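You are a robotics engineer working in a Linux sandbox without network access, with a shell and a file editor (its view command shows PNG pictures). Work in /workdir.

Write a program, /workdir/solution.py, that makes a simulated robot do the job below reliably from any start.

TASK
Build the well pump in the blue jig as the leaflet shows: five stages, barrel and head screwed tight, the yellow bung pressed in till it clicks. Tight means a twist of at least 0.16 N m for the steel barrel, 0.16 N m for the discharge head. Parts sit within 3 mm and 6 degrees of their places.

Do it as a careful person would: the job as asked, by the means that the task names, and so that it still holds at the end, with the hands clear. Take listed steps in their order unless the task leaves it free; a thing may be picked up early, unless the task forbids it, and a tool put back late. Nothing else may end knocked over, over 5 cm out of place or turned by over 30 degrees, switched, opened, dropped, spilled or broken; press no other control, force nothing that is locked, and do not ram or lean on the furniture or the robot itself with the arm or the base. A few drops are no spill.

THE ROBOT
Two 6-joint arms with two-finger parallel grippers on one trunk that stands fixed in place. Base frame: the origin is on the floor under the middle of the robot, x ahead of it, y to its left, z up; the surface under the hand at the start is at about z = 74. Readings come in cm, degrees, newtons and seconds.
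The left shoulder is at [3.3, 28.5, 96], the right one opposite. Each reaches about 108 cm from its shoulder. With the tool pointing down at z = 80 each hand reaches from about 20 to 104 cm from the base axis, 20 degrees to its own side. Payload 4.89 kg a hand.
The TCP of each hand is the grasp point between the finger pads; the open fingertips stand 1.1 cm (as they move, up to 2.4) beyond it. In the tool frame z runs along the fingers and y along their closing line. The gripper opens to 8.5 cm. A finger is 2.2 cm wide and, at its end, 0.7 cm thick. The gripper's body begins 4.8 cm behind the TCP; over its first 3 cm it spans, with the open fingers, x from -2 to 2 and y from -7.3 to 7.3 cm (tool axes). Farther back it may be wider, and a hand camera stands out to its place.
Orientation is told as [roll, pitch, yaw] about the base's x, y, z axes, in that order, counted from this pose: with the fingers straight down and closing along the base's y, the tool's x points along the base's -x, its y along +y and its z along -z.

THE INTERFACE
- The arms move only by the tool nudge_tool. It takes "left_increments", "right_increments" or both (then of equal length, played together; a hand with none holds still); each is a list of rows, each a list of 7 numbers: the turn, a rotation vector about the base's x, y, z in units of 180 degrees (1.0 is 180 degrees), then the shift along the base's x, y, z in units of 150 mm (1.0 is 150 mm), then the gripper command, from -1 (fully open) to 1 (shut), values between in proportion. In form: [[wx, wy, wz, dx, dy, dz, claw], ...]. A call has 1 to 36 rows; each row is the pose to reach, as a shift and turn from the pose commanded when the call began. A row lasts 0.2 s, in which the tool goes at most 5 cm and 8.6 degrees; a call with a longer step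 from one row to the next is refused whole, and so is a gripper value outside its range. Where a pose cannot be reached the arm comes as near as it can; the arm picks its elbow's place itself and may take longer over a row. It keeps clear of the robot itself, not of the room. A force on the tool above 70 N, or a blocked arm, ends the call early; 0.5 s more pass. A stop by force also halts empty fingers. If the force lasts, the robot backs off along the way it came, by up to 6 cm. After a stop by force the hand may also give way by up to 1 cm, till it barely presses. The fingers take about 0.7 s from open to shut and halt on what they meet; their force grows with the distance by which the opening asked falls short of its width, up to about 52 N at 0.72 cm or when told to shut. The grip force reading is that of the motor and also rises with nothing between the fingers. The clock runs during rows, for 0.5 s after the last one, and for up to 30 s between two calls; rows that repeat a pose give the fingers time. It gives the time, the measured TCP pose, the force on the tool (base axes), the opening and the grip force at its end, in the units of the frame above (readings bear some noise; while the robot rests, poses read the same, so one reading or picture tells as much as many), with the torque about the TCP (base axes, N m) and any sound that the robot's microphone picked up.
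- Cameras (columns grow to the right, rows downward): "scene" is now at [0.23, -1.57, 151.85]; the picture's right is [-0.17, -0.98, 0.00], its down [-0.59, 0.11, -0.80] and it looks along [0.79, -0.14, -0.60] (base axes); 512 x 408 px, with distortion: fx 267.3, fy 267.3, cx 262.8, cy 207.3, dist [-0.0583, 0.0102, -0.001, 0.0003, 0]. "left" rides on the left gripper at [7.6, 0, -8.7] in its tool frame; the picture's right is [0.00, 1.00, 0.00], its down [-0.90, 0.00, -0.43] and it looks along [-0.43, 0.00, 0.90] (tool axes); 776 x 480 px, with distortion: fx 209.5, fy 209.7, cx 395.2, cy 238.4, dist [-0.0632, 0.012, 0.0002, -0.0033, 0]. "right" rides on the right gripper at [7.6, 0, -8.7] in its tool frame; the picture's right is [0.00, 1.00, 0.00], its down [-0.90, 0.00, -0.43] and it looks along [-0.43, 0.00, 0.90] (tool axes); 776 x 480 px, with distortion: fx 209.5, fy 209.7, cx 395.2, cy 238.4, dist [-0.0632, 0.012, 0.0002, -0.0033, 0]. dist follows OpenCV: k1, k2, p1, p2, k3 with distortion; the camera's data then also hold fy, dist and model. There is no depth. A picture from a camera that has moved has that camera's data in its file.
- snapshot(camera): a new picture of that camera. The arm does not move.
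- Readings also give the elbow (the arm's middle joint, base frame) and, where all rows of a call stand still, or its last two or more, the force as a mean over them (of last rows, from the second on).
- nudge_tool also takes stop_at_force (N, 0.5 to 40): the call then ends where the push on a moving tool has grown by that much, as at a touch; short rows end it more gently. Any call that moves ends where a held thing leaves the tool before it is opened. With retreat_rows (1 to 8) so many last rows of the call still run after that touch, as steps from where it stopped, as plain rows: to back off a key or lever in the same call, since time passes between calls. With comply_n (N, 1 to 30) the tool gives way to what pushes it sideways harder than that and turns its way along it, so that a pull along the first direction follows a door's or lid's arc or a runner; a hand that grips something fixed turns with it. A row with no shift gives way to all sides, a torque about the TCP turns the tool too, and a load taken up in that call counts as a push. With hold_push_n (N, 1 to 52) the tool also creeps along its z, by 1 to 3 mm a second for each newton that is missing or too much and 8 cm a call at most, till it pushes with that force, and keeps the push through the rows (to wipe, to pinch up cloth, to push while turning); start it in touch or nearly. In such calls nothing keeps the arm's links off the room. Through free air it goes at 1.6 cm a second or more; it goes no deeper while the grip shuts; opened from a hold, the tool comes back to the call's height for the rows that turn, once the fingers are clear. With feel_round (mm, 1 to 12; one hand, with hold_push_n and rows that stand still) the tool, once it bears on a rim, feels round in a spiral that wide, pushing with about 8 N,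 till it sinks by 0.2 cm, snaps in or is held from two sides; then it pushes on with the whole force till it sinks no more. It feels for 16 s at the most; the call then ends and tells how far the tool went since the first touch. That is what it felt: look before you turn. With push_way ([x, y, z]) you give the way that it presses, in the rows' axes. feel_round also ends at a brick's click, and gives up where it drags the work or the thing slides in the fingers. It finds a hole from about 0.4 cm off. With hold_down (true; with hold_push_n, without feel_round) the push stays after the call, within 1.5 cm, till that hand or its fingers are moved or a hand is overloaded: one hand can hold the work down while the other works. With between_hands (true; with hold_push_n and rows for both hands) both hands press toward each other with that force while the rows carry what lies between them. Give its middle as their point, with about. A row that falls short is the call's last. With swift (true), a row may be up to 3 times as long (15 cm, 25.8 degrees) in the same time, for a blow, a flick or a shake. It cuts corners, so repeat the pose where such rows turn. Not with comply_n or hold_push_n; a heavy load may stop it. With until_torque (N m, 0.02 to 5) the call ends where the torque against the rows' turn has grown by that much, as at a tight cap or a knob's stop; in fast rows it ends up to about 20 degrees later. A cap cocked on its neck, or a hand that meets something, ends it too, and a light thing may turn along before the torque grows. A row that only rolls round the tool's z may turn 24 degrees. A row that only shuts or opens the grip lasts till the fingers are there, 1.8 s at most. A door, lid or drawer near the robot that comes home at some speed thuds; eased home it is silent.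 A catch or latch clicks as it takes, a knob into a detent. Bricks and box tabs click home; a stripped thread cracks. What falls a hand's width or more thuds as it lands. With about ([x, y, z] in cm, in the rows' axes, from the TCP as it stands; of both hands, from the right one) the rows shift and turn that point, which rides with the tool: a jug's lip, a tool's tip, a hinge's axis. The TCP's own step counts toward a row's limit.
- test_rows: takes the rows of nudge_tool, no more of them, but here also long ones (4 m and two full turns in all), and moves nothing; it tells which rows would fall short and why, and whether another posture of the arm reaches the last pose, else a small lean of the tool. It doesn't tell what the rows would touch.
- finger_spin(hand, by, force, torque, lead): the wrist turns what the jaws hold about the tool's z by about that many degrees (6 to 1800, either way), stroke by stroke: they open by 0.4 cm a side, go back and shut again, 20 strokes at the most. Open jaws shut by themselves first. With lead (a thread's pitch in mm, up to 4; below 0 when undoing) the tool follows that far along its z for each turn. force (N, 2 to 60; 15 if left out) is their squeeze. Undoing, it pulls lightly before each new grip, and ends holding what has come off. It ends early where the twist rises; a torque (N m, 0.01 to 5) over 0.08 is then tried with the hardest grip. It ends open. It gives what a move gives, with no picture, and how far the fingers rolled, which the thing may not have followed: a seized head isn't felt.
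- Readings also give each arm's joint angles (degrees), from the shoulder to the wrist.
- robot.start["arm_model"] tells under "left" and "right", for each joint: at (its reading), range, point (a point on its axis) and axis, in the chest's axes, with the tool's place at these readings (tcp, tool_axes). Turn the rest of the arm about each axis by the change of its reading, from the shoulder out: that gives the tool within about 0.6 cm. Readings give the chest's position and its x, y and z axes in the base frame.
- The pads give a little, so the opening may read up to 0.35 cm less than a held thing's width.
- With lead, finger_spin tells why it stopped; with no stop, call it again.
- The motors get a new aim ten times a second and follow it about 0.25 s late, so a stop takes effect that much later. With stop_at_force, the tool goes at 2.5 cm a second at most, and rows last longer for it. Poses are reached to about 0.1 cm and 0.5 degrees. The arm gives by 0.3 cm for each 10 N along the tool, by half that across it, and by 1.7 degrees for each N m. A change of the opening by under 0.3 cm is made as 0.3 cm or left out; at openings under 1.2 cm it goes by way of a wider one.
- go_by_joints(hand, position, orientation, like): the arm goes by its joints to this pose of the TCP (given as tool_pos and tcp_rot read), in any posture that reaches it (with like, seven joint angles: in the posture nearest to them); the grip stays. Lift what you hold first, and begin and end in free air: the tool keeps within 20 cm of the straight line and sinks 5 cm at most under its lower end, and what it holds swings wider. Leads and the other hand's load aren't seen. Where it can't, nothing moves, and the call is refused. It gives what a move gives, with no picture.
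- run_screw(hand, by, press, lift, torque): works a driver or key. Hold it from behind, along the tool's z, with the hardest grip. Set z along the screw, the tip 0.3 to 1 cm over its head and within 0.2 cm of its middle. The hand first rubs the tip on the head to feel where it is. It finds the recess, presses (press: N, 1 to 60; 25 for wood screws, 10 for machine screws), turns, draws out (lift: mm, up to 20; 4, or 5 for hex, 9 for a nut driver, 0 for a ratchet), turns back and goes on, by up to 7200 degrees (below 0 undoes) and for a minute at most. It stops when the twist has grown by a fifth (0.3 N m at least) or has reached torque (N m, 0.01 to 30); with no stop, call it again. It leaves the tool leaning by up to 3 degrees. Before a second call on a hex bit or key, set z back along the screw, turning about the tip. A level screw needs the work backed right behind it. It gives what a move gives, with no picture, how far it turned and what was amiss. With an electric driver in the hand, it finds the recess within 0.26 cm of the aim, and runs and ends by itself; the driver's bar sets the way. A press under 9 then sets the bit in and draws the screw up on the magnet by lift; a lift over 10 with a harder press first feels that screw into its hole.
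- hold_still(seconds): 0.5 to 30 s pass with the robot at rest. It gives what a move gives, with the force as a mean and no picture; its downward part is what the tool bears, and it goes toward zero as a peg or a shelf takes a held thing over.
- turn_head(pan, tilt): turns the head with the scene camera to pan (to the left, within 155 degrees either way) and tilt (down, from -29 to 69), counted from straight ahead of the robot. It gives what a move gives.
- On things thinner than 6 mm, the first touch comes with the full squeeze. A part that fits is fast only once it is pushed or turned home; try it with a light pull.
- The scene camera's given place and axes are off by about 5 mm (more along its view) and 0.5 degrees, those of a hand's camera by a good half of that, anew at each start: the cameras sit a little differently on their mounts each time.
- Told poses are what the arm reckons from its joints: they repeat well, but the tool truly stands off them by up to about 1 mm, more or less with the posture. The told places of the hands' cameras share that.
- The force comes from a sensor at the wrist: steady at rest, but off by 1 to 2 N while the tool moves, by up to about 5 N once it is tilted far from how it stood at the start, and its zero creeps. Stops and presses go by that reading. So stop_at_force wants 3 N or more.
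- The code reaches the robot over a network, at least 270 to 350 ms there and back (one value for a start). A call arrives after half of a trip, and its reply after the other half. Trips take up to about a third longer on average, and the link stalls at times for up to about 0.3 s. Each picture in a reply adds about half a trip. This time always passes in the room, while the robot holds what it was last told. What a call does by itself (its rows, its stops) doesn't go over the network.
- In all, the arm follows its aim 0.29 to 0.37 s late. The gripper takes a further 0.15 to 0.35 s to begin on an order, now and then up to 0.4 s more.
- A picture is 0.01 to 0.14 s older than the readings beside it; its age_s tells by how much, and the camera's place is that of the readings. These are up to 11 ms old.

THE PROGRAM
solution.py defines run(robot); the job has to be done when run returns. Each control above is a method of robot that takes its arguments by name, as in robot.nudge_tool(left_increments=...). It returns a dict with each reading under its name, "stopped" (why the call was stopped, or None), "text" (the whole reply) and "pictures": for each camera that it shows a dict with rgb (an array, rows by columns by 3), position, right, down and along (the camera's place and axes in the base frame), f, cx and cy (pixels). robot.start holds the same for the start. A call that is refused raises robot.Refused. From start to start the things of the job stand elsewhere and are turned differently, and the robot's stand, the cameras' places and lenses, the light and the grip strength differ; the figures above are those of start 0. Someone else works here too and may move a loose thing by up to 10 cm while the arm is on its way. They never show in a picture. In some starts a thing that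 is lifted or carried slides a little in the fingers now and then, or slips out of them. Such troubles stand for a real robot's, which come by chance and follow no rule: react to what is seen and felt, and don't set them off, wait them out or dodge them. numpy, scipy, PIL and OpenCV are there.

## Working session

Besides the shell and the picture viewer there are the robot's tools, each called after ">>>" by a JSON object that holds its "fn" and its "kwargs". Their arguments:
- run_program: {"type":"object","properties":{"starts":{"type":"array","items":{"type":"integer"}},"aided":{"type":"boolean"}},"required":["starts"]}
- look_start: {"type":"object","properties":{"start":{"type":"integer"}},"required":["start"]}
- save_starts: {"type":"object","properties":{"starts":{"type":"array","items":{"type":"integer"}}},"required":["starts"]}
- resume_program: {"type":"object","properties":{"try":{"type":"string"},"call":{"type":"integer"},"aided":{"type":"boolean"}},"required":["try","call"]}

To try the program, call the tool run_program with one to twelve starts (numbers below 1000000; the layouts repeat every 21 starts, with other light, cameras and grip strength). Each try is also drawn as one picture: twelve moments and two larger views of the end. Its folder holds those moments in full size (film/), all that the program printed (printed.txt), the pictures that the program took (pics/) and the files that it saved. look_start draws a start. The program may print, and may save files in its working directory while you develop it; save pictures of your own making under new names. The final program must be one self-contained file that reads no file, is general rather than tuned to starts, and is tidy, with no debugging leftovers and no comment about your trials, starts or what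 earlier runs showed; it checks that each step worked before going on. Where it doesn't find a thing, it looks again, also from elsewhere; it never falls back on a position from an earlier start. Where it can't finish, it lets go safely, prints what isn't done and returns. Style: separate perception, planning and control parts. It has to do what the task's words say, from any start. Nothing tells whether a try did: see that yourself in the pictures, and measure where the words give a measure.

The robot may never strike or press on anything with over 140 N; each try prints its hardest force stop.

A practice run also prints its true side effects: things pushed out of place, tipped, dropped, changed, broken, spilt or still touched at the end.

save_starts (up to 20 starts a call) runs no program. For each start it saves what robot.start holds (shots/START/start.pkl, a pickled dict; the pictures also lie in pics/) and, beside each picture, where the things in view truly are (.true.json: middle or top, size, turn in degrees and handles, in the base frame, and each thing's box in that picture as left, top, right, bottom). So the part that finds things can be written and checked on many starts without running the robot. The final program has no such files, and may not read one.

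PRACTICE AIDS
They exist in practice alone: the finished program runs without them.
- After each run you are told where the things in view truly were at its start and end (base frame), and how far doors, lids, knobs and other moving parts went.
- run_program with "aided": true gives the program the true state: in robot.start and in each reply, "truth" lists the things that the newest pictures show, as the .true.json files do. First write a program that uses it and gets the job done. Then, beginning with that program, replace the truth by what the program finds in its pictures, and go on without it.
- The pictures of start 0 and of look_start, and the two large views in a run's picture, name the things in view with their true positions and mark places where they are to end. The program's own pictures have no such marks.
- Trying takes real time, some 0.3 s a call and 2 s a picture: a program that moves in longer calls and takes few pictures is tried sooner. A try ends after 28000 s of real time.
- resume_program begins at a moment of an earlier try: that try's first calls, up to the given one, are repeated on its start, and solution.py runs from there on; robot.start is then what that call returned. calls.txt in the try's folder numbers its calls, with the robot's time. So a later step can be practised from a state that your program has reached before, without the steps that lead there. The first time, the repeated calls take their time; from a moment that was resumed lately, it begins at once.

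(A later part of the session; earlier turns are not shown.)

```bash
cd /workdir; cat src/a_base.py src/b_shapes.py src/c1_view.py
```

```text
"""Builds the well pump in the blue jig.

Units are cm, degrees and newtons; places are in the robot's base frame.
The file has five parts: geometry, the parts' shapes, perception, planning and control.
"""
import copy
import itertools
import math
from dataclasses import dataclass, field, replace
from functools import cached_property, lru_cache

import cv2
import numpy as np
from scipy import ndimage
from scipy.spatial import ConvexHull, cKDTree
from scipy.spatial.transform import Rotation

# ======================================================================================
# Geometry
# ======================================================================================

UP = np.array([0.0, 0.0, 1.0])
LEVEL = np.array([1.0, 1.0, 0.0])
TOOL_DOWN = np.diag([-1.0, 1.0, -1.0])


class Trouble(Exception):
    """A step that could not be done."""


class Dropped(Trouble):
    """A part has left the fingers of an arm."""

    def __init__(self, arm):
        super().__init__(f"the {arm.load.kind.name} has slipped out of the fingers")
        self.arm = arm


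class Slid(Trouble):
    """A part is no longer seen in the fingers as it was taken."""


def unit(v):
    return v / np.linalg.norm(v, axis=-1, keepdims=True)


def wrap(angle, period=360.0):
    return (angle + period / 2) % period - period / 2


def heading(azimuth):
    a = np.radians(azimuth)
    return np.stack([np.cos(a), np.sin(a), np.zeros_like(a)], -1)


def azimuth_of(v):
    return math.degrees(math.atan2(v[1], v[0]))


def cross(a, b):
    return np.array([a[1] * b[2] - a[2] * b[1], a[2] * b[0] - a[0] * b[2], a[0] * b[1] - a[1] * b[0]])


def turn(axis, angle):
    """The matrix of a turn about an axis."""
    return cv2.Rodrigues(unit(np.asarray(axis, float)) * math.radians(angle))[0]


def turn_vector(rot):
    return Rotation.from_matrix(rot).as_rotvec(degrees=True)


def from_turn_vector(vector):
    return cv2.Rodrigues(np.radians(np.asarray(vector, float)))[0]


def angle_about(a, b, axis):
    return math.degrees(math.atan2(cross(a, b) @ axis, a @ b - (a @ axis) * (b @ axis)))


def leaning(azimuth, lean):
    """Tool axes: fingers down, leaning so that they point toward the azimuth, camera on top."""
    return turn(UP, azimuth) @ turn([0, 1, 0], -lean) @ turn(UP, 180) @ TOOL_DOWN


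@dataclass(frozen=True)
class Pose:
    """A place and three axes (the columns of rot)."""
    pos: np.ndarray
    rot: np.ndarray = field(default_factory=lambda: np.eye(3))

    def __matmul__(self, other):
        return Pose(self.apply(other.pos), self.rot @ other.rot)

    def apply(self, points):
        return np.asarray(points) @ self.rot.T + self.pos

    def inverse(self):
        return Pose(-self.rot.T @ self.pos, self.rot.T)

    def shifted(self, shift):
        return Pose(self.pos + shift, self.rot)

    def turned(self, rot, about):
        return Pose(about + rot @ (self.pos - about), rot @ self.rot)

    def spun(self, angle):
        """The pose turned about its own z."""
        return Pose(self.pos, self.rot @ turn(UP, angle))

    @property
    def axis(self):
        return self.rot[:, 2]

    @property
    def yaw(self):
        return azimuth_of(self.rot[:, 0])

    @property
    def tilt(self):
        return math.degrees(math.acos(np.clip(self.axis[2], -1, 1)))


def line(start, goal, step=3.0, swing=7.0):
    """Evenly spaced poses from the start, which is left out, to the goal."""
    shift, spin = goal.pos - start.pos, turn_vector(goal.rot @ start.rot.T)
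    count = max(1, math.ceil(max(np.linalg.norm(shift) / step, np.linalg.norm(spin) / swing)))
    return [Pose(start.pos + shift * k / count, from_turn_vector(spin * k / count) @ start.rot)
            for k in range(1, count + 1)]


def upright(place, yaw=0.0):
    return Pose(np.asarray(place, float), turn(UP, yaw))


def on_side(middle, azimuth, length):
    """The pose of a round thing that lies with its top toward the azimuth; its x points down."""
    axis = heading(azimuth)
    return Pose(middle - axis * length / 2, np.column_stack([-UP, cross(axis, -UP), axis]))
# ======================================================================================
# Shapes of the gripper and of the work
# ======================================================================================

BENCH = 74.0
PAD_HALF_WIDTH = 1.1


def tip_length(gap):
    """How far the fingertips stand beyond the TCP at this opening."""
    return float(np.interp(gap, [0, 1.5, 3.3, 4.4, 5.5, 6.0, 7.0, 8.5], [2.36, 2.38, 2.27, 2.14, 1.95, 1.84, 1.54, 1.03]))


def slab(half_width, section):
    """Corners of a solid that has this (y, z) section and reaches half_width to either side in x."""
    return np.array([[side * half_width, y, z] for side in (-1, 1) for y, z in section])


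def gripper_solids(gap):
    """Convex solids, by their corners in tool axes, that cover the fingers and the palm."""
    pad, tip = gap / 2, tip_length(gap)
    solids = [slab(2.0, [(-2.4, -4.8), (2.4, -4.8), (4.2, -7.5), (4.2, -9.0), (-4.2, -9.0), (-4.2, -7.5)])]
    for mirror in ([1, 1, 1], [1, -1, 1]):
        solids.append(slab(PAD_HALF_WIDTH, [(pad, tip), (pad + 0.75, tip), (pad + 1.4, tip - 3.9), (pad, tip - 3.9)]) * mirror)
        solids.append(slab(1.95, [(pad + 0.2, tip - 3.9), (pad + 2.9, tip - 3.9), (7.3, -9.0), (0.5, -8.0)]) * mirror)
    return solids


def pads(gap):
    return gripper_solids(gap)[1::2]


def block(low, high):
    return np.array([[x, y, z] for x in (low[0], high[0]) for y in (low[1], high[1]) for z in (low[2], high[2])])


WRIST_SOLIDS = [np.vstack([block((6.6, -1.5, -11.8), (10.0, 1.5, -8.4)), block((3.0, -1.5, -14.0), (5.0, 1.5, -11.5))]),
                block((-5.5, -3.0, -13.0), (0.0, 3.0, -9.0)),
                np.vstack([heading(np.arange(0, 360, 45.0)) * 4.3 + UP * z for z in (-10.3, -17.0)])]


def hand_points(gap):
    """Points all over the hand, in tool axes."""
    return np.vstack([np.linspace(a, b, 9) for solid in gripper_solids(gap) + WRIST_SOLIDS
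                      for a, b in itertools.combinations(solid, 2)])


def rectangle(half_x, half_y, height):
    return np.array([[half_x, half_y, height], [-half_x, half_y, height],
                     [-half_x, -half_y, height], [half_x, -half_y, height]])


def cylinder_points(radius, height):
    ring = heading(np.linspace(0, 360, int(8 + 8 * radius), endpoint=False)) * radius
    walls = [ring + UP * z for z in np.linspace(0, height, int(height / 1.2) + 2)]
    return np.vstack(walls + [ring[::2] / 2 + UP * height])


RED, GREEN, BLUE, GREY = np.eye(4)
JIG_PLATE, JIG_FLOOR, JIG_POCKET, JIG_WALL = (5.13, 6.15), 0.8, 2.93, 1.0
POCKET_FLOOR, POCKET_DEPTH = BENCH + 1.0, 1.0
FOOT_HALF, FOOT_HEIGHT = 2.83, 1.0
HEAD_HALF = 2.25
BRONZE = ("brass", "grey", "black")


@dataclass(frozen=True, eq=False)
class Kind:
    """A round part, standing upright; heights count from its foot.

    profile: (radius, height of its top) of the cylinders that it is stacked from; bore: the radius of a wide hole.
    cues: rings (colour class, radius, height, least share) by which it is found.
    edges: circles (radius, height, colour mix that falls outward, side) by which it is measured;
    a side of "far" or "near" keeps only the arc that is on the silhouette.
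    grip: the fingers' opening on it, the height of the pads' lowest corners and how far these stay behind its axis.
    flats: the angle between the faces that the pads lie on, or zero where they take a round wall.
    lean: how far the fingers lean from upright when they hold it. colours: the colour classes that it shows.
    """
    name: str
    count: int
    profile: tuple
    cues: tuple = ()
    edges: tuple = ()
    grip: tuple = (0.0, 0.0, 0.0)
    bore: float = 0.0
    flats: float = 0.0
    lean: float = 35.0
    colours: tuple = ("grey", "black")

    @cached_property
    def radius(self):
        return max(radius for radius, _ in self.profile)

    @property
    def height(self):
        return self.profile[-1][1]

    @property
    def grip_width(self):
        return self.grip[0]

    @property
    def is_long(self):
        return self.height > 10.0

    @property
    def is_flat(self):
        return self.height < self.radius

    @cached_property
    def rims(self):
        """Points on the lower and the upper rim of each cylinder."""
        ring, feet = heading(np.arange(0, 360, 18.0)), (0.0, *(top for _, top in self.profile))
        return np.array([np.vstack([ring * radius + UP * foot, ring * radius + UP * top])
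                         for (radius, top), foot in zip(self.profile, feet)])

    @cached_property
    def flip(self):
        """The part turned end for end, in its own axes."""
        return Pose(UP * self.height, turn([1, 0, 0], 180))

    @cached_property
    def rests(self):
        """The tilts at which it can lie by itself: on a side of its section's hull, with its bulk over that side."""
        section = self.rims[:, [0, 10, 20, 30]][..., [0, 2]]
        bulk = np.average(section.mean(1), 0, np.ptp(section[..., 0], axis=1) ** 2 * np.ptp(section[..., 1], axis=1))
        corners = section.reshape(-1, 2)[ConvexHull(section.reshape(-1, 2)).vertices]
        return sorted({round(math.degrees(math.acos(unit(b - a)[0]))) for a, b in zip(corners, np.roll(corners, -1, 0))
                       if min((bulk - a) @ unit(b - a), (b - bulk) @ unit(b - a)) > 0.04 * self.height + 0.1})

    def resting(self, rot, place):
        """The pose with these axes in which it touches the bench's level, with its middle over the place."""
        foot = (place - rot[:, 2] * self.height / 2) * LEVEL
        return Pose(foot + UP * (BENCH - (self.rims @ rot[2]).min()), rot)


HOUSING = Kind("suction housing", 1, ((3.9, 0.2), (3.0, 1.0), (2.76, 5.0), (2.3, 5.2)),
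               (("grey", 1.9, 5.2, 0.8), ("thing", 2.5, 5.0, 0.8), ("thing", 2.4, 1.0, 0.8), ("bench", 5.0, 2.0, 0.5)),
               ((2.76, 5.0, RED, ""), (1.11, 5.2, -RED, "")), (5.5, 2.2, 0.6))
BAND = Kind("strainer band", 1, ((3.0, 2.0),),
            (("thing", 2.9, 2.0, 0.55), ("bench", 1.7, 1.2, 0.7), ("bench", 3.9, 1.2, 0.6)),
            ((3.0, 2.0, RED, ""), (2.77, 2.0, -RED, "")), (6.0, 0.25, 0.5), bore=2.77)
IMPELLER = Kind("impeller", 5, ((2.2, 0.85), (0.8, 1.6)),
                (("pale", 1.7, 0.85, 0.85), ("bench", 3.0, 0.6, 0.6), ("shade", 0.2, 1.6, 0.4)),
                ((2.21, 0.85, RED, ""), (1.18, 0.85, -RED, ""), (0.8, 1.6, RED, "")),
                (4.4, 0.12, 0.22), colours=("grey",))
DIFFUSER = Kind("diffuser", 5, ((2.75, 1.7), (2.45, 1.95)),
                (("black", 2.3, 1.8, 0.8), ("black", 1.5, 1.7, 0.8), ("bench", 3.7, 1.0, 0.6)),
                ((2.75, 1.7, RED - GREEN, "far"), (2.75, 0.0, RED - GREEN, "near"), (0.9, 1.25, 2 * GREEN - RED, "")),
                (5.5, 0.2, 0.4), colours=("black",))
BUSH = Kind("bronze bush", 1, ((0.75, 1.4),),
            (("warm", 0.58, 1.4, 0.7), ("shade", 0.1, 1.4, 0.4), ("bench", 1.6, 0.8, 0.75)),
            ((0.69, 1.4, RED, ""), (0.45, 1.4, -RED, "")), (1.5, 0.3, 0.35), colours=BRONZE)
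SEAT = Kind("valve seat", 1, ((2.75, 1.2), (1.05, 2.0)),
            (("blue", 2.2, 1.2, 0.85), ("bench", 3.6, 0.7, 0.6)),
            ((2.74, 1.2, BLUE - RED, "far"), (2.72, 1.2, BLUE, "near"), (1.67, 1.2, -BLUE, ""), (0.77, 2.0, -BLUE, "")),
            (5.5, 0.15, 0.35), colours=("blue",))
POPPET = Kind("valve poppet", 1, ((2.0, 0.4), (1.35, 1.9)),
              (("red", 1.6, 0.5, 0.85), ("red", 0.6, 1.9, 0.85), ("bench", 2.9, 0.6, 0.6)),
              ((2.0, 0.4, RED - GREEN, "far"), (2.0, 0.0, RED - GREEN, "near"), (1.25, 1.9, RED, "")),
              (2.7, 0.65, 0.4), colours=("red", "black"))
SPRING = Kind("valve spring", 1, ((1.65, 1.7),),
              (("thing", 1.57, 0.9, 0.45), ("bench", 0.6, 0.9, 0.7), ("bench", 2.6, 0.9, 0.7)),
              ((1.62, 1.55, GREY, "far"), (1.62, 0.2, GREY, "near"), (1.46, 1.55, -GREY, "near"), (1.46, 0.2, -GREY, "far")),
              (3.3, 0.15, 0.35), bore=1.48)
HEAD = Kind("discharge head", 1, ((2.75, 1.1), (3.0, 2.15), (2.35, 4.3)),
            (("warm", 1.8, 4.3, 0.8), ("brass", 2.7, 2.2, 0.5), ("shade", 0.8, 4.3, 0.7), ("bench", 4.2, 2.0, 0.5)),
            ((1.38, 4.3, -RED, ""), (3.0, 2.15, RED - GREEN, "far")), (4.5, 2.75, 0.55), flats=45.0, colours=BRONZE)
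BUNG = Kind("yellow bung", 1, ((1.38, 0.55), (1.85, 0.78), (1.0, 2.0)),
            (("brass", 1.4, 0.8, 0.85), ("brass", 0.4, 2.0, 0.85), ("bench", 2.7, 0.8, 0.6)),
            ((1.84, 0.76, RED - BLUE, "far"), (1.84, 0.76, RED, "near"), (0.97, 2.0, RED, "")),
            (2.0, 0.9, 0.35), colours=("brass",))
SHAFT = Kind("pump shaft", 1, ((0.82, 4.0), (0.54, 12.4), (0.38, 14.0)), (), ((0.32, 14.0, RED, ""),), (1.0, 7.5, 0.6))
BARREL = Kind("steel barrel", 1, ((3.0, 12.2),), (), ((3.0, 12.2, RED, ""), (2.8, 12.2, -RED, "")),
              (6.0, 8.7, 0.55), bore=2.8, lean=42.0)
STAND = Kind("shaft stand", 1, ((3.3, 3.0),),
             (("pale", 1.7, 3.0, 0.7), ("pale", 2.2, 3.0, 0.7), ("bench", 4.3, 2.0, 0.5)))
JIG = Kind("jig", 1, ((8.0, 1.8),), (("blue", 4.7, 0.8, 0.85), ("blue", 2.0, 0.8, 0.85), ("bench", 8.6, 0.5, 0.45)))
LOOSE_KINDS = (SEAT, POPPET, BUNG, DIFFUSER, IMPELLER, HEAD, HOUSING, STAND, BARREL, BAND, SPRING, BUSH)
REVERSIBLE = (BARREL, BAND, BUSH, SPRING)
SHAFT_IN_STAND = 0.4


@dataclass(eq=False)
class Thing:
    """A thing on the bench; the pose is that of its foot, with z along its axis.

    either_way: its ends look alike, and nothing is known yet of which is its foot.
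    tumbled: it has fallen anyhow, and is known by its silhouette alone.
    """
    kind: Kind
    pose: Pose
    score: float = 1.0
    either_way: bool = False
    tumbled: bool = False

    @property
    def middle(self):
        return self.pose.apply(UP * self.kind.height / 2)

    @property
    def standing(self):
        return self.pose.tilt < 1.0 and not self.tumbled

    @property
    def top(self):
        return self.solid()[:, 2].max()

    def surface(self):
        return self.pose.apply(cylinder_points(self.kind.radius, self.kind.height))

    def solid(self):
        ring = heading(np.arange(0, 360, 30.0)) * self.kind.radius * 1.03
        return self.pose.apply(np.vstack([ring, ring + UP * self.kind.height]))

    def distance(self, other):
        """The level distance between the two things' axes."""
        mine, theirs = (t.pose.apply(UP * np.linspace(0.1, 0.9, 9)[:, None] * t.kind.height) for t in (self, other))
        return np.linalg.norm((mine[:, None] - theirs)[..., :2], axis=-1).min()


@dataclass(frozen=True)
class Step:
    """A picture of the leaflet.

    seat: the height of the part's foot over the pocket's floor when it is home.
    guide: the part of the pump by which it is aimed. push: the hardest push that it may need.
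    key: the angle after which its square or hexagon fits again.
    catch: how far over its seat it first meets its thread or its snap.
    tight_below: the height of its foot below which a push fit has it, so that it must not be pulled.
    """
    kind: Kind
    seat: float
    guide: Kind
    push: float = 8.0
    key: float = 0.0
    catch: float = 0.0
    tight_below: float = 0.0

    @property
    def entered(self):
        """The height of the part's foot when it has gone as far as a plain push takes it."""
        return POCKET_FLOOR + self.seat + self.catch


STAGE, THREAD_LENGTH, THREAD_LEAD = 1.7, 0.45, 0.15
STEPS = (Step(HOUSING, 0.0, JIG, 12.0, 90.0), Step(BAND, 1.6, HOUSING), Step(SHAFT, 1.2, HOUSING),
         *(step for k in range(5) for step in (Step(IMPELLER, 5.2 + STAGE * k, SHAFT, 34.0, 60.0, tight_below=13.1),
                                               Step(DIFFUSER, 5.0 + STAGE * k, IMPELLER, 12.0))),
         Step(BUSH, 13.6, SHAFT, 25.0, tight_below=14.6), Step(SEAT, 13.5, SHAFT, 25.0, tight_below=14.5),
         Step(POPPET, 14.7, SEAT, 12.0), Step(SPRING, 15.2, POPPET), Step(BARREL, 3.7, SEAT, 10.0, catch=THREAD_LENGTH),
         Step(HEAD, 14.8, BARREL, 10.0, catch=THREAD_LENGTH), Step(BUNG, 18.5, HEAD, 4.0, catch=0.12))
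# ======================================================================================
# Perception
# ======================================================================================

EDGE_BLOOM = 0.4  # pixels by which bright faces seem to grow


class View:
    """A picture of a hand camera, with the pose of the tool that it was taken from."""
    MOUNT = Pose(np.array([7.6, 0.0, -8.7]), turn([0, 1, 0], -25.46) @ turn(UP, 90))

    def __init__(self, picture, tool, gap, mount=np.zeros(6)):
        self.rgb = np.ascontiguousarray(picture["rgb"], np.uint8)
        self.focal = np.array([picture["f"], picture.get("fy", picture["f"])])
        self.centre = np.array([picture["cx"], picture["cy"]])
        self.dist = np.array(picture.get("dist", np.zeros(5)), float)
        self.tool, self.gap = tool, gap
        self.set_mount(mount)
        self.clear = self._clear_of_gripper()

    @cached_property
    def planes(self):
        """Red, green, blue and how grey each pixel is."""
        return np.dstack([self.rgb, 255 * (self.rgb.min(2) + 20.0) / (self.rgb.max(2) + 20.0)]).astype(np.uint8)

    def set_mount(self, correction):
        self.camera = self.tool @ Pose(correction[:3], from_turn_vector(correction[3:])) @ self.MOUNT

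    def project(self, points):
        local = (points - self.camera.pos) @ self.camera.rot
        depth = np.maximum(local[..., 2], 0.3 * np.linalg.norm(local, axis=-1))
        x, y = local[..., 0] / depth, local[..., 1] / depth
        k1, k2, p1, p2, k3 = self.dist
        r2 = x * x + y * y
        radial = 1 + r2 * (k1 + r2 * (k2 + r2 * k3))
        bent = np.stack([x * radial + 2 * p1 * x * y + p2 * (r2 + 2 * x * x),
                         y * radial + p1 * (r2 + 2 * y * y) + 2 * p2 * x * y], -1)
        return bent * self.focal + self.centre

    @staticmethod
    def read(image, pixels):
        """The image's values at pixels of any array shape."""
        flat = np.asarray(pixels, np.float32).reshape(-1, 2)
        grid = np.pad(flat, ((0, -len(flat) % 512), (0, 0))).reshape(-1, 512, 2)
        values = cv2.remap(image, grid, None, cv2.INTER_LINEAR).astype(np.float32)
        return values.reshape(-1, *image.shape[2:])[:len(flat)].reshape(*pixels.shape[:-1], *image.shape[2:])

    def sees(self, pixels):
        return self.read(self.clear, pixels) > 0.99

    def _clear_of_gripper(self):
        return self._clear_of([self.tool.apply(solid) for solid in gripper_solids(self.gap)])

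    def _clear_of(self, solids):
        mask = np.ones(self.rgb.shape[:2], np.float32)
        for solid in solids:
            pixels = self.project(solid).astype(np.float32)
            cv2.fillConvexPoly(mask, cv2.convexHull(pixels).round().astype(np.int32), 0.0)
        return cv2.erode(mask, np.ones((5, 5)), borderValue=0)

    def past(self, solids):
        """The view with these convex solids, too, counted as hiding what is behind them."""
        view = copy.copy(self)
        view.clear = self.clear * self._clear_of(solids)
        return view

    def whole(self):
        """The view with nothing counted as hidden, for things that are nearer than the fingers."""
        view = copy.copy(self)
        view.clear = self._clear_of([])
        return view


@dataclass
class Outline:
    """Edge points of a thing. Going `out` across an edge, the mix `colour` of a view's planes falls."""
    points: np.ndarray
    along: np.ndarray
    out: np.ndarray
    colour: np.ndarray

    @staticmethod
    def join(outlines):
        return Outline(*(np.concatenate([getattr(o, name) for o in outlines])
                         for name in ("points", "along", "out", "colour")))

    @staticmethod
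    def circle(radius, height, colour, count=48):
        out = heading(np.arange(count) * 360.0 / count)
        return Outline(out * radius + UP * height, np.cross(UP, out), out, np.tile(colour, (count, 1)))

    @staticmethod
    def polygon(corners, colour, count=12, trim=0.08):
        """Corners run anticlockwise, seen from above."""
        share = np.linspace(trim, 1 - trim, count)[:, None]
        sides = []
        for a, b in zip(corners, np.roll(corners, -1, 0)):
            along = np.tile(unit(b - a), (count, 1))
            sides.append(Outline(a + share * (b - a), along, np.cross(along, UP), np.tile(colour, (count, 1))))
        return Outline.join(sides)

    def only(self, keep):
        return Outline(self.points[keep], self.along[keep], self.out[keep], self.colour[keep])

    def facing(self, eye):
        """The sine of the angle under which the wall below each edge point is seen from the eye."""
        return np.sum(unit(eye - self.points) * self.out, 1)

    def drawn(self, view, pose):
        """Pixels of the points and the outward normals in the picture."""
        pixels = view.project(pose.apply(self.points))
        along = unit(view.project(pose.apply(self.points + 0.01 * self.along)) - pixels)
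        out = view.project(pose.apply(self.points + 0.01 * self.out)) - pixels
        normals = along[:, ::-1] * [1, -1]
        return pixels, normals * np.sign(np.sum(normals * out, 1))[:, None]


def edge_strength(view, outline, pixels, normals):
    """The relative fall of each point's colour mix across the edge; pixels may have leading axes."""
    inner, outer = view.read(view.planes, pixels - 0.9 * normals), view.read(view.planes, pixels + 0.9 * normals)
    return np.sum((inner - outer) * outline.colour, -1)


def best_shift(view, outline, pose, reach):
    """The shift in the picture, up to reach pixels, that lays the outline best on edges."""
    pixels, normals = outline.drawn(view, pose)
    steps = np.arange(-math.ceil(reach), math.ceil(reach) + 1.0)
    shifts = np.stack(np.meshgrid(steps, steps), -1).reshape(-1, 2)
    shifts = shifts[np.linalg.norm(shifts, axis=1) <= reach + 0.5]
    spots = pixels + shifts[:, None]
    score = np.sum(np.tanh(edge_strength(view, outline, spots, normals) / 40) * view.sees(spots), 1)
    return shifts[np.argmax(score)]


def find_edges(view, outline, pose, reach, shift=0.0):
    """Where the edges lie, within reach pixels of the outline: which points, their pixels and normals."""
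    pixels, normals = outline.drawn(view, pose)
    offsets = np.arange(-reach - 0.5, reach + 0.51, 0.5)
    along = normals[:, ::-1] * [1, -1]
    spots = pixels + shift + offsets[:, None, None] * normals
    strength = sum(edge_strength(view, outline, spots + side * along, normals) for side in (-1, 0, 1)) / 3
    peak = np.argmax(strength * (1 - 0.3 * (offsets / offsets[-1]) ** 2)[:, None], 0)
    index, inner = np.arange(len(peak)), np.clip(peak, 1, len(offsets) - 2)
    before, top, after = (strength[inner + k, index] for k in (-1, 0, 1))
    fine = np.clip(0.5 * (before - after) / np.minimum(before - 2 * top + after, -1e-3), -1, 1)
    found = pixels + shift + (offsets[inner] + 0.5 * fine)[:, None] * normals
    good = (peak == inner) & (top > 7) & view.sees(found)
    return good, found[good], normals[good]


def robust_solve(residuals, start, sigma, middle=None):
    """Least squares on pixel residuals, with outliers faded out and a normal prior on each parameter."""
    x, middle = np.array(start, float), np.zeros(len(start)) if middle is None else middle
    for _ in range(4):
        r = residuals(x)
        jacobian = np.stack([(residuals(x + 1e-3 * e) - r) / 1e-3 for e in np.eye(len(x))], 1)
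        scale = max(0.45, 1.5 * np.median(np.abs(r))) if len(r) else 1.0
        weight = 1 / (1 + (r / scale) ** 2) ** 1.5
        normal = jacobian.T @ (jacobian * weight[:, None]) + np.diag(1 / np.square(sigma))
        x -= np.linalg.solve(normal, jacobian.T @ (weight * r) + (x - middle) / np.square(sigma))
    return x
```

```bash
cd /workdir; cat src/c3_fit.py src/c3b_shadow.py
```

```text
def outline_of(edges, eye):
    """The circles of a part that can be seen from the eye, which is given in the part's axes."""
    circles = []
    for radius, height, colour, side in edges:
        circle = Outline.circle(radius, height, colour, int(24 + 12 * radius))
        facing = circle.facing(eye)
        shown = {"": np.isfinite(facing), "far": facing < -0.03, "near": facing > 0.03, "end": facing > 0.55 * facing.max()}
        if side == "end":
            circle.out = np.tile(UP if height else -UP, (len(facing), 1))
        circles.append(circle.only(shown[side]))
    return Outline.join(circles)


def fit_circles(edges, views, pose, freedom, reach=0.0):
    """Lays a part's circles on the edges in the views.

    freedom: how far the pose may be off, along and about its own x, y and z; reach: how far to search first.
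    Returns the pose and the share of the outline that lies on edges.
    """
    def moved(x):
        return pose @ Pose(x[:3], from_turn_vector(x[3:6]))

    def residuals(x):
        at = moved(x)
        return np.concatenate([np.sum((view.project(at.apply(outline.points)) - pixels) * normals, 1)
                               + x[6] * np.sign(outline.colour.sum(1)) for view, outline, pixels, normals in seen])

    sigma = np.r_[np.maximum(freedom, 1e-3), 0.3]
    middle = np.r_[np.zeros(6), EDGE_BLOOM]
    x = middle
    for width in (2.0, 1.5, 1.5):
        seen, visible = [], 0
        for view in views:
            at = moved(x)
            outline = outline_of(edges, at.inverse().apply(view.camera.pos))
            pixels_per_cm = view.focal[0] / np.linalg.norm(at.pos - view.camera.pos)
            shift = best_shift(view, outline, at, reach * pixels_per_cm) if reach and width > 1.5 else 0.0
            good, pixels, normals = find_edges(view, outline, at, width, shift)
            seen.append((view, outline.only(good), pixels, normals))
            visible += view.sees(view.project(at.apply(outline.points))).sum()
        if sum(len(pixels) for _, _, pixels, _ in seen) < 8:
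            return pose, 0.0
        x = robust_solve(residuals, x, sigma, middle)
    return moved(x), float(np.sum(np.abs(residuals(x)) < 0.7) / max(visible, 20))


def polygon_yaw(views, pose, corners, radii, height):
    """The turn about the pose's z to a corner of a bright polygon whose corners reach through the radii."""
    angles = np.arange(0, 360, 3.0)
    spots = pose.apply(np.array([heading(angles) * radius + UP * height for radius in radii]))
    level = sum(view.read(view.rgb, view.project(spots))[..., 0].mean(0) for view in views)
    return math.degrees(np.angle(np.mean(level * np.exp(1j * corners * np.radians(angles))))) / corners


def square_foot_yaw(views, pose):
    """The turn about the pose's z to the sides of the housing's square foot."""
    foot = Outline.polygon(rectangle(FOOT_HALF, FOOT_HALF, FOOT_HEIGHT), RED, 24, 0.1)
    foot = foot.only(np.linalg.norm(foot.points[:, :2], axis=1) > 3.05)
    yaws = np.arange(-45, 45, 0.5)
    scores = np.zeros(len(yaws))
    for view in views:
        for k, yaw in enumerate(yaws):
            at = pose @ Pose(np.zeros(3), turn(UP, yaw))
            eye = at.inverse().apply(view.camera.pos)
            passing = foot.points + (eye - foot.points) * (HOUSING.height - FOOT_HEIGHT) / (eye[2] - FOOT_HEIGHT)
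            pixels, normals = foot.drawn(view, at)
            shown = (np.linalg.norm(passing[:, :2], axis=1) > 2.9) & view.sees(pixels)
            scores[k] += np.sum(np.tanh(edge_strength(view, foot, pixels, normals) / 80) * shown)
    return float(yaws[np.argmax(ndimage.gaussian_filter1d(scores, 2, mode="wrap"))])


def calibrate(views, jig):
    """How a camera sits on its mount and where the jig is, from views of the jig from several sides."""
    plate = Outline.polygon(rectangle(*JIG_PLATE, 0.0), BLUE, 16)
    pocket = Outline.polygon(rectangle(JIG_POCKET, JIG_POCKET, JIG_WALL), -BLUE, 10)
    middle = np.r_[np.zeros(6), jig.pos[:2], BENCH + JIG_FLOOR, 0.0, EDGE_BLOOM]
    sigma = np.r_[[0.3] * 6, 3.0, 3.0, 0.1, 5.0, 0.5]

    def placed(x):
        for view in views:
            view.set_mount(x[:6])
        return Pose(x[6:9], turn(UP, x[9]))

    def residuals(x):
        at = placed(x)
        return np.concatenate([np.sum((view.project(at.apply(outline.points)) - pixels) * normals, 1)
                               + x[10] * outline.colour[:, 2] for view, outline, pixels, normals in seen])

    x = middle
    for reach, width in ((18, 2.0), (4, 2.0), (0, 1.5), (0, 1.5)):
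        seen, at = [], placed(x)
        for view in views:
            eye = at.inverse().apply(view.camera.pos)
            wall_pixels = -pocket.facing(eye) * JIG_WALL * view.focal[0] / np.linalg.norm(eye)
            outline = Outline.join([plate, pocket.only(wall_pixels > 1.5)])
            good, pixels, normals = find_edges(view, outline, at, width, best_shift(view, outline, at, reach))
            seen.append((view, outline.only(good), pixels, normals))
        x = robust_solve(residuals, robust_solve(residuals, x, sigma, middle), sigma, middle)
    if np.sum(np.abs(residuals(x)) < 0.7) < 30 * len(views):
        raise Trouble("the jig's edges were not found")
    return x[:6], placed(x)


def keyed(kind, views, pose):
    """The pose, turned so that its x meets a side of the part's square or octagon, or a corner of its hexagon."""
    if kind is HOUSING:
        return pose.spun(square_foot_yaw(views, pose))
    if kind is IMPELLER:
        return pose.spun(wrap(polygon_yaw(views, pose, 6, (0.52, 0.56, 0.6), kind.height) + 30, 60))
    if kind is HEAD:
        radii = HEAD_HALF * np.array([1.01, 1.035, 1.06])
        return pose.spun(wrap(polygon_yaw(views, pose, 8, radii, kind.height) + 22.5, 45))
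    return pose


def fit_part(kind, views, pose, freedom, reach):
    return fit_circles(kind.edges, [view.whole() for view in views] if kind is SHAFT else views, pose, freedom, reach)


def measure(kind, views, pose, freedom, reach):
    """The pose of a part that is thought to be at this one, or None if the views do not show it."""
    pose, support = fit_part(kind, views, pose, freedom, reach)
    return pose if support > 0.3 else None


def measure_held(kind, view, pose):
    """The same for a part in the fingers; None also if it has clearly sunk, tipped or shifted in them."""
    level, support = fit_part(kind, [view], pose, [0.5, 0.5, 0, 0, 0, 0], 0.4)
    free, free_support = fit_part(kind, [view], pose, [0.5, 0.5, 0.5, 8, 8, 0], 0.8)
    change = pose.inverse() @ free
    if free_support > max(support + 0.15, 0.5) and (change.pos[2] < -0.35 or change.tilt > 4.5):
        return None
    return level if (support > 0.3 or free_support > 0.45) and np.linalg.norm(level.pos - pose.pos) < 0.4 else None


def measure_on_axis(kind, views, seat, top):
    """The pose of a part that is at its seat in the pump or has stuck above it, no higher than top; or None."""
    rises = np.arange(0.0, max(top - seat.pos[2], 0.0) + 0.8, 0.8)
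    fits = [fit_part(kind, views, seat.shifted(UP * rise), [0.3, 0.3, 0.6, 4, 4, 0], 0.5) for rise in rises]
    fits = [(support, pose) for pose, support in fits if support > 0.45 and pose.tilt < 10.0
            and pose.pos[2] > seat.pos[2] - 1.1 and np.linalg.norm((pose.pos - seat.pos)[:2]) < 0.8]
    return max(fits, key=lambda fit: fit[0])[1] if fits else None


def vane_contrast(view, pose):
    """How strongly the brightness ripples round the top of a diffuser; its underside is smooth."""
    rings = np.array([heading(np.arange(0, 360, 3.0)) * radius + UP * 1.75 for radius in np.arange(1.3, 2.15, 0.1)])
    levels = np.log(8 + view.read(view.rgb, view.project(pose.apply(rings)))[..., 0])
    return np.abs(np.fft.rfft(levels))[:, [7, 9, 15, 17]].mean() / levels.shape[1]


def shows_top(kind, views, pose):
    """Whether a part that lies flat, in about this pose, has its top up."""
    pose, support = fit_part(kind, views, pose, [1, 1, 0, 0, 0, 0], 0.7)
    if kind is DIFFUSER:
        return np.median([vane_contrast(view, pose) for view in views]) > 0.012
    return support > 0.6


def sits_at(pose, seat):
    """Whether a measured pose agrees with the seat, as far as the cameras can tell."""
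    if pose is None:
        return False
    off = pose.pos - seat.pos
    return np.linalg.norm(off[:2]) < 0.45 and off[2] < 0.6 and pose.tilt < 6.5
def silhouette(kind, drawn, size):
    """A mask of the part, from 0 to 255; drawn(points) gives the pixels of points in the part's axes."""
    def fill(pixels, value):
        cv2.fillConvexPoly(mask, cv2.convexHull((pixels * 16).astype(np.int32)), value, cv2.LINE_AA, 4)

    mask = np.zeros(size, np.uint8)
    for pixels in drawn(kind.rims):
        fill(pixels, 255)
    if kind.bore:
        ends = drawn(kind.rims[0] * [kind.bore / kind.radius, kind.bore / kind.radius, 1]).astype(np.float32)
        area, hole = cv2.intersectConvexConvex(*map(cv2.convexHull, np.split(ends, 2)))
        if area > 1:
            fill(hole[:, 0], 0)
    return mask


class Silhouettes:
    """Finds a part that lies in any way, by what a map's views show of its colours besides the known things."""

    def __init__(self, kind, bench, scene):
        self.kind, self.bench, self.views = kind, bench, bench.views
        self.evidence = [self._evidence(view, scene) for view in self.views]
        self.supports = scene.obstacles(with_walls=False)

    def _evidence(self, view, scene):
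        """Up to 1 where a pixel may show the part, below 0 where it shows mat or jig, 0 where it cannot tell."""
        def beside(things, solids=()):
            return view.past([t.pose.apply(rims * [1.06, 1.06, 1]) for t in things for rims in t.kind.rims] + [*solids]).clear

        classes, jig, known = colour_classes(view), scene.jig.pose, scene.things + scene.pump
        plate = [jig.apply(np.vstack([rectangle(*np.add(JIG_PLATE, 0.15), z) for z in (0.0, JIG_FLOOR)]))]
        bolts = [jig.apply(corner + block((-0.7, -0.7, 0), (0.7, 0.7, 0.5)))
                 for corner in rectangle(*np.subtract(JIG_PLATE, 1.0), JIG_FLOOR)]
        own = sum(classes[name] * beside([t for t in known if name in t.kind.colours], plate if name == "blue" else bolts)
                  for name in self.kind.colours)
        ground = np.maximum(classes["bench"], classes["blue"] * (1 - beside([], plate)) * ("blue" not in self.kind.colours))
        against = 0.2 if self.kind is BAND else 0.7  # the band's inner wall mirrors the mat
        return (np.minimum(own, 1 - ground) - against * ground * beside(known)) * scene.mat_in(view)

    def layer(self, height):
        """The evidence on the map's grid at that height over the bench, from the views that look down on it."""
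        cells = self.bench.cells + UP * height
        weights = np.array([ramp(unit(view.camera.pos - cells)[..., 2], 0.5, 0.85) * view.sees(view.project(cells))
                            for view in self.views])
        seen = np.array([view.read(evidence, view.project(cells)) for view, evidence in zip(self.views, self.evidence)])
        return (np.sum(seen * weights, 0) / np.maximum(weights.sum(0), 1.0)).astype(np.float32)

    def guesses(self, tilts, rise=0.0):
        """Poses with these tilts, that high over the bench, in which the part's plan covers much evidence, best first."""
        kind, bench, found = self.kind, self.bench, []
        half = math.ceil((math.hypot(kind.radius, kind.height / 2) + 0.8) / bench.CELL)
        for tilt in tilts:
            layer = None
            for azimuth in np.arange(0, 360, 6.0 if kind.is_long else 30.0) if tilt % 180 else [0.0]:
                pose = kind.resting(turn(UP, azimuth) @ turn([0, 1, 0], tilt), np.zeros(3)).shifted(UP * rise)
                if layer is None:
                    layer = self.layer(pose.apply(UP * kind.height / 2)[2] - BENCH + (0.7 if kind is BAND else 0.0))
                plan = silhouette(kind, lambda p: pose.apply(p)[..., 1::-1] / bench.CELL + half, (2 * half + 1,) * 2)
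                around = cv2.dilate(plan, np.ones((5, 5), np.uint8)) - plan
                score = cv2.filter2D(layer, -1, plan / 255) - 0.5 * cv2.filter2D(np.maximum(layer, 0), -1, around / 255)
                found += [(value, pose.shifted(bench.cells[cell] * LEVEL)) for cell, value in bench.peaks(score, 4.0, 0.0)[:3]]
        return [pose for _, pose in sorted(found, key=lambda guess: -guess[0])]

    def places(self, count=4):
        """The likeliest places of the part, well apart."""
        places = []
        for pose in self.guesses(self.kind.rests):
            middle = pose.apply(UP * self.kind.height / 2)
            places += [middle] * all(np.linalg.norm(middle - other) > 10.0 for other in places)
        return places[:count]

    def overlap(self, pose):
        """How much evidence the part covers in this pose, less what sticks out round it, and its area; in cm2."""
        kind, total, area = self.kind, 0.0, 0.0
        for view, evidence in zip(self.views, self.evidence):
            scale = view.focal[0] / np.linalg.norm(pose.apply(UP * kind.height / 2) - view.camera.pos)
            rims = view.project(pose.apply(kind.rims))
            margin = math.ceil(0.35 * scale)
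            low = np.maximum(rims.min((0, 1)).astype(int) - margin - 1, 0)
            high = np.maximum(rims.max((0, 1)).astype(int) + margin + 2, 0)
            window = evidence[low[1]:high[1], low[0]:high[0]]
            if window.size:
                mask = silhouette(kind, lambda p: view.project(pose.apply(p)) - low, window.shape)
                around = cv2.dilate(mask, np.ones((2 * margin + 1,) * 2, np.uint8)) - mask
                total += (np.vdot(mask, window) - np.vdot(around, np.maximum(window, 0))) / (255 * scale ** 2)
                area += np.sum(mask * np.where(window == 0, 0.4, 1.0)) / (255 * scale ** 2)
        return total, area

    def support_near(self, place):
        """How high over the bench the things reach on which a part at that place could rest."""
        near = np.linalg.norm((self.supports - place)[:, :2], axis=1) < max(self.kind.radius, self.kind.height / 2) + 0.3
        return self.supports[near, 2].max(initial=BENCH) - BENCH

    def climb(self, pose, steps, propped):
        """Improves a pose by single moves; only a propped part may tilt and rise. Returns (merit, pose)."""
        def rated(rot, place, rise):
            return self.overlap(kind.resting(rot, place).shifted(UP * rise))[0], rot, place, rise

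        kind, ways = self.kind, np.vstack([np.eye(3), -np.eye(3)])
        best = rated(pose.rot, pose.apply(UP * kind.height / 2), max(pose.apply(kind.rims)[..., 2].min() - BENCH, 0.0))
        for step in steps:
            angle = math.degrees(step / max(kind.radius, kind.height / 2))
            own = ways @ turn(UP, azimuth_of(best[1][:, 2])).T
            moves = [(np.eye(3), way * step) for way in own if propped or abs(way[2]) < 0.5]
            moves += [(turn(way, angle), np.zeros(3)) for way in own if propped or abs(way[2]) > 0.5]
            for _ in range(5):
                before = best
                for spin, shift in moves:
                    _, rot, place, rise = best
                    if -1e-6 < rise + shift[2] < max(self.support_near(place + shift), rise) + 1e-6:
                        best = max(best, rated(spin @ rot, place + shift, rise + shift[2]), key=lambda guess: guess[0])
                if best is before:
                    break
        return best[0], kind.resting(best[1], best[2]).shifted(UP * best[3])

    def best_fit(self, starts, propped):
        guesses = sorted((self.climb(pose, [0.5], propped) for pose in starts), key=lambda guess: -guess[0])
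        return max((self.climb(pose, [0.25, 0.12, 0.06], propped) for _, pose in guesses[:4]), key=lambda guess: guess[0])

    def find(self):
        """The part in the pose that fits best, lying by itself or else propped on something; or None."""
        kind = self.kind
        starts = [pose for tilt in kind.rests for pose in self.guesses([tilt])[:6]]
        if not starts:
            return None
        merit, pose = self.best_fit(starts, False)
        starts = [pose, *self.guesses(kind.rests, 1.8)[:4], *self.guesses([] if kind.is_long else [25, 155])[:8]]
        starts = [start for start in starts if self.support_near(start.apply(UP * kind.height / 2))]
        if starts:
            propped = self.best_fit(starts, True)
            pose = propped[1] if propped[0] > 1.05 * merit else pose
        cover, area = self.overlap(pose)
        return Thing(kind, pose, cover / max(area, 1.0), kind in REVERSIBLE, tumbled=True)
```

```bash
cd /workdir; cat src/c4_scene.py src/d_kin.py
```

```text
def best_views(views, thing, count=2):
    """The views that show the thing wholly, from near and from steeply above."""
    def merit(view):
        toward = view.camera.pos - thing.middle
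        return view.sees(view.project(thing.surface())).mean() ** 3 * unit(toward)[2] ** 2 / np.linalg.norm(toward)

    return sorted(views, key=merit, reverse=True)[:count]


def confirm(thing, views, reach=0.7):
    """Measures a thing on the bench by its edges; the score falls where they are missing."""
    kind, views = thing.kind, best_views(views, thing)
    if thing.tumbled or not kind.edges:
        return thing
    if thing.standing:
        pose, support = fit_part(kind, views, thing.pose, [1, 1, 0, 0, 0, 0], reach)
    else:
        ends, pose = [(kind.radius, height, RED, "end") for height in (0.0, kind.height)], thing.pose
        for search in (reach, 0.0):
            pose, support = fit_circles(ends, views, pose, [0, 1, 1, 8, 0, 0], search)
    return replace(thing, pose=pose, score=thing.score * float(ramp(support, 0.3, 0.65)))


class Scene:
    """What is known of the bench: the loose things, the jig with the pump in it, and the furniture behind."""
    LOW, HIGH = np.array([55.0, -78.0]), np.array([120.0, 78.0])
    LEAFLET_SLOPE = 0.5

    def __init__(self, views, jig):
        self.jig = Thing(JIG, Pose(np.r_[jig.pos[:2], BENCH], jig.rot))
        self.things, self.pump, self.held = [], [], []
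        self.missed = []  # tool poses at which a grip has failed
        bench = BenchMap(views, self.LOW, self.HIGH)
        furniture = bench.furniture()
        self.room_map = ndimage.distance_transform_edt(~furniture) * bench.CELL
        self.walls = self._walls(bench, furniture)
        rims = cv2.findContours((self.room_map > 0.8).astype(np.uint8), cv2.RETR_EXTERNAL, cv2.CHAIN_APPROX_NONE)[0]
        self.mat = bench.cells[tuple(max(rims, key=cv2.contourArea)[:, 0, ::-1].T)]
        self.take_stock(bench)

    def _walls(self, bench, furniture):
        """Points on the cartons, which rise straight up, and on the leaflet, which leans back."""
        brown = np.max([bench.layer(index, "brass", 0.0)[0] for index in range(len(bench.views))], 0)
        brown = ndimage.uniform_filter(brown * furniture, (15, 25)) / (ndimage.uniform_filter(furniture * 1.0, (15, 25)) + 1e-3)
        points = []
        for column in range(0, furniture.shape[1], 4):
            covered = np.flatnonzero(furniture[:, column] & (bench.cells[:, column, 0] > self.jig.pose.pos[0]))
            if len(covered) and bench.cells[covered[0], column, 0] > self.jig.pose.pos[0] + JIG.radius:
                foot = bench.cells[covered[0], column]
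                slope = 0.0 if brown[covered[0], column] > 0.6 else self.LEAFLET_SLOPE
                points += [foot + [slope * z + depth, 0, z] for z in np.arange(0, 26, 1.5) for depth in (0, 4)]
        return np.array(points).reshape(-1, 3)

    def room(self, places):
        """How far places on the mat are from its end or from the furniture."""
        cells = np.clip(np.round((places[..., :2] - self.LOW) / BenchMap.CELL), 0, np.array(self.room_map.shape) - 1)
        return self.room_map[tuple(np.moveaxis(cells.astype(int), -1, 0))]

    def mat_in(self, view):
        """A mask of the pixels that look at the mat and not at the furniture on it."""
        mask = cv2.fillPoly(np.zeros(view.clear.shape, np.uint8), [view.project(self.mat).round().astype(np.int32)], 1)
        for pixel, distance in zip(view.project(self.walls), np.linalg.norm(self.walls - view.camera.pos, axis=1)):
            cv2.circle(mask, (int(pixel[0]), int(pixel[1])), math.ceil(1.8 * view.focal[0] / distance), 0, -1)
        return mask

    def off_axis(self, place):
        """How far a place is from the pump's axis."""
        return np.linalg.norm((place - self.jig.pose.pos)[:2])

    def is_in_pump(self, thing):
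        return thing.standing and self.off_axis(thing.pose.pos) < 1.2

    def is_free(self, thing):
        others = self.things + [self.jig]
        return (self.room(thing.middle) > 0.6 * thing.kind.radius
                and all(thing.distance(o) > 0.7 * (thing.kind.radius + o.kind.radius) for o in others))

    def missing(self, kind):
        """How many things of this kind are neither known on the bench nor in a hand nor in the pump."""
        return kind.count - sum(thing.kind is kind for thing in self.things + self.pump) - self.held.count(kind)

    def take_stock(self, bench, least=0.17):
        """Adds the missing things that the map shows standing, the most distinct kinds first."""
        for kind in filter(self.missing, LOOSE_KINDS):
            found = [confirm(t, bench.views) for t in bench.candidates(kind, 0.15) if self.is_free(t)]
            for thing in sorted(found, key=lambda t: -t.score):
                if thing.score > least and self.missing(kind) and self.is_free(thing):
                    self.things.append(thing)
                    if kind is STAND and self.missing(SHAFT):
                        self.things.append(Thing(SHAFT, thing.pose.shifted(UP * SHAFT_IN_STAND)))

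    def review(self, views, place):
        """Checks the things near a place: notes shifts, and forgets those in whose stead there is bare mat.

        Returns the others that are not seen as they were.
        """
        bare, doubtful = [colour_classes(view)["bench"] * view.clear for view in views], []
        for thing in [t for t in self.things if np.linalg.norm((t.middle - place)[:2]) < 20 and not self.is_in_pump(t)]:
            share = np.mean([view.read(mat, view.project(thing.surface())).mean() for view, mat in zip(views, bare)])
            seen = confirm(replace(thing, score=1.0), views, 1.0)
            if share > 0.7 and (seen.score < 0.3 or thing.tumbled):
                self.things.remove(thing)
            elif seen.score < 0.3:
                doubtful.append(thing)
            elif seen.score > 0.7 and np.linalg.norm(seen.middle - thing.middle) > 0.4:
                thing.pose = seen.pose
        return doubtful

    def update(self, view, target):
        """Measures the target anew and forgets what has gone; then looks near by for what is missing."""
        if target.tumbled or self.is_in_pump(target):
            return
        seen = confirm(replace(target, score=1.0), [view], 1.0)
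        if seen.score > 0.5:
            target.pose = seen.pose
        else:
            self.things = [t for t in self.things if not (t is target or (target.kind is SHAFT and t.distance(target) < 2))]
        self.review([view], target.middle)
        if any(map(self.missing, LOOSE_KINDS)):
            self.take_stock(BenchMap([view], target.middle[:2] - 20, target.middle[:2] + 20))

    def search(self, kind, views, place, reach=20.0):
        """Adds the missing thing of this kind that lies round a place, and the neighbours that it has knocked aside.

        Returns the thing, or None.
        """
        bench, before = BenchMap(views, place[:2] - reach, place[:2] + reach), list(self.things)
        doubtful = [thing for thing in self.review(views, place) if thing.kind is not kind]
        gone = [thing for thing in before if thing not in self.things]
        self.things = [thing for thing in self.things if thing not in doubtful]
        self.take_stock(bench, 0.5)
        for thing in doubtful:
            self.things += [thing] * (self.missing(thing.kind) > 0)
        found = [thing for thing in self.things if thing.kind is kind and thing not in before]
        if self.missing(kind) and len(found) <= sum(thing.kind is kind for thing in gone):
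            found += self.add_tumbled(kind, bench, 0.3)
        for thing in gone:
            if thing.kind is not kind and self.missing(thing.kind):
                self.add_tumbled(thing.kind, bench, 0.6)
        for thing in found:
            self.settle_side(thing, views)
        return found[-1] if found else None

    def settle_side(self, thing, views):
        """Decides which end of a fallen thing is up, which its silhouette hardly tells.

        A disc that may be propped on a neighbour counts as face up till it has been brought into the open.
        """
        kind = thing.kind
        face_up = thing.pose if thing.pose.axis[2] > 0 else thing.pose @ kind.flip
        if kind in REVERSIBLE or (kind.is_flat and face_up.tilt < 45.0):
            thing.pose = face_up
        if kind not in REVERSIBLE and not kind.is_long and face_up.tilt < 1.0:
            if shows_top(kind, views, face_up):
                thing.pose = face_up
            else:
                thing.tumbled = True
                nearest = np.linalg.norm((self.obstacles(without=thing) - thing.middle)[:, :2], axis=1).min()
                thing.pose = face_up @ kind.flip if nearest > kind.radius + 0.3 else thing.pose

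    def add_tumbled(self, kind, bench, least):
        """Adds a thing of this kind that the map shows lying in any way. Returns it in a list, which may be empty."""
        thing = Silhouettes(kind, bench, self).find()
        found = [thing] if thing and thing.score > least and self.room(thing.middle) > 0.5 else []
        self.things += found
        return found

    def choice_of(self, kind):
        """The things of this kind from which to take the next; one that has gone astray comes first."""
        things = [thing for thing in self.things if thing.kind is kind]
        return [thing for thing in things if not thing.standing or self.is_in_pump(thing)] or things

    def pump_top(self):
        return max((t.pose.pos[2] + t.kind.height for t in self.pump), default=POCKET_FLOOR + POCKET_DEPTH)

    def obstacles(self, without=None, with_pump=True, with_walls=True):
        jig = Outline.join([Outline.polygon(rectangle(*JIG_PLATE, JIG_FLOOR + 0.5), BLUE, 18, 0.0),
                            Outline.polygon(rectangle(JIG_POCKET + 0.6, JIG_POCKET + 0.6, JIG_FLOOR + JIG_WALL), BLUE)])
        solid = [thing.surface() for thing in self.things + self.pump * with_pump if thing is not without]
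        return np.vstack([self.walls] * with_walls + [self.jig.pose.apply(jig.points)] + solid)

    def free_spots(self, near):
        """Places on the mat with room all round, the best first."""
        spots = np.array([[x, y, BENCH] for x in np.arange(68.0, 95.0, 2.0) for y in np.arange(-50.0, 51.0, 2.0)])
        room = np.minimum(cKDTree(self.obstacles()[:, :2]).query(spots[:, :2])[0], self.room(spots))
        cost = 0.15 * np.linalg.norm((spots - near)[:, :2], axis=1) - np.minimum(room, 12.0) + 0.1 * np.abs(spots[:, 0] - 82)
        return [spots[k] for k in np.argsort(cost) if room[k] > 5.0]
# ======================================================================================
# Planning
# ======================================================================================


class Kinematics:
    """Closed-form kinematics of one arm, elbow up, with the link sizes of the robot's arm model."""
    LOW = np.array([-170.0, -60.0, 14.0, -250.0, 20.0, -172.0])
    HIGH = np.array([170.0, 110.0, 150.0, 60.0, 160.0, 172.0])

    def __init__(self, start, hand):
        self.inward = -1.0 if hand == "left" else 1.0
        model = start["arm_model"][hand]
        chest = Pose(np.array(start["chest position"]), np.array(start["chest axes"]).T)
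        points = chest.apply(np.array(model["point"]))
        normal = unit(chest.rot @ np.array(model["axis"][1]))
        along_wrist = unit(chest.rot @ np.array(model["axis"][5]))
        self.base = np.array([*points[0][:2], points[1][2]])
        flat = [p - normal * ((p - self.base) @ normal) for p in points]
        self.upper = np.linalg.norm(flat[3] - self.base)
        self.fore = np.linalg.norm(flat[4] - flat[3])
        self.side = (points[5] - self.base) @ normal
        reach = chest.apply(model["tcp"]) - points[5]
        self.wrist = abs(reach @ along_wrist)
        self.hand = math.sqrt(reach @ reach - self.wrist ** 2)

    def chain(self, q):
        """The tool's pose and the points elbow, forearm's end, wrist's side and wrist's middle."""
        ahead = heading(q[0])
        normal = cross(UP, ahead)

        def in_plane(angle):
            return UP * math.cos(math.radians(angle)) + ahead * math.sin(math.radians(angle))

        elbow = self.base + self.upper * in_plane(q[1])
        end = elbow + self.fore * in_plane(q[1] + q[2])
        link = in_plane(q[1] + q[2] + q[3])
        side = end + self.side * normal
        middle = side + self.wrist * link
        z = turn(link, -q[4]) @ normal
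        x = turn(z, q[5]) @ -link
        return Pose(middle + self.hand * z, np.column_stack([x, cross(z, x), z])), np.array([elbow, end, side, middle])

    def solve(self, pose):
        """Joint angles for a tool pose; where it is too far off, those of the stretched arm."""
        z = pose.axis
        middle = pose.pos - self.hand * z - self.base
        first = azimuth_of(middle) - math.degrees(math.asin(np.clip(self.side / math.hypot(*middle[:2]), -1, 1)))
        ahead = heading(first)
        normal = cross(UP, ahead)
        link = unit(cross(z, normal))
        end = middle - self.wrist * link
        out, high = end @ ahead, end[2]
        bend = (out ** 2 + high ** 2 - self.upper ** 2 - self.fore ** 2) / (2 * self.upper * self.fore)
        elbow = math.acos(np.clip(bend, -1, 1))
        shoulder = math.atan2(out, high) - math.atan2(self.fore * math.sin(elbow), self.upper + self.fore * math.cos(elbow))
        shoulder, elbow = math.degrees(shoulder), math.degrees(elbow)
        return np.array([first, shoulder, elbow, angle_about(UP, link, normal) - shoulder - elbow,
                         -angle_about(normal, z, link), angle_about(-link, pose.rot[:, 0], z)])

    def strain(self, q):
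        """By how many degrees the joints are out of their comfortable ranges."""
        return max(0.0, *(self.LOW - q), *(q - self.HIGH))

    def swing(self, start, goal, step=4.0):
        """Poses along an even motion of the joints, each within a step of the one before."""
        a, b = self.solve(start), self.solve(goal)
        count = 1
        while True:
            poses = [start] + [self.chain(a + (b - a) * k / count)[0] for k in range(1, count)] + [goal]
            longest = max(max(np.linalg.norm(p.pos - o.pos) / step, np.linalg.norm(turn_vector(p.rot @ o.rot.T)) / 8.0)
                          for o, p in zip(poses, poses[1:]))
            if longest <= 1:
                return poses[1:]
            count = math.ceil(count * longest)

    def outward(self, place):
        """The azimuth from the shoulder to a place."""
        return azimuth_of(place - self.base)

    def is_handy(self, pose):
        """Whether the camera's side of the hand faces far enough from outward, where the last joint's range ends."""
        return abs(wrap(azimuth_of(pose.rot[:, 0]) - self.outward(pose.pos))) > 14.0

    def raised(self, pose, height):
        """The pose lifted to at least that height, and drawn toward the shoulder as far as the reach needs."""
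        lifted = pose.shifted(UP * max(0.0, height - pose.pos[2]))
        for back in np.arange(0, 25, 1.0):
            drawn = lifted.shifted(-back * heading(self.outward(pose.pos)))
            if not self.strain(self.solve(drawn)):
                return drawn
        return lifted
```

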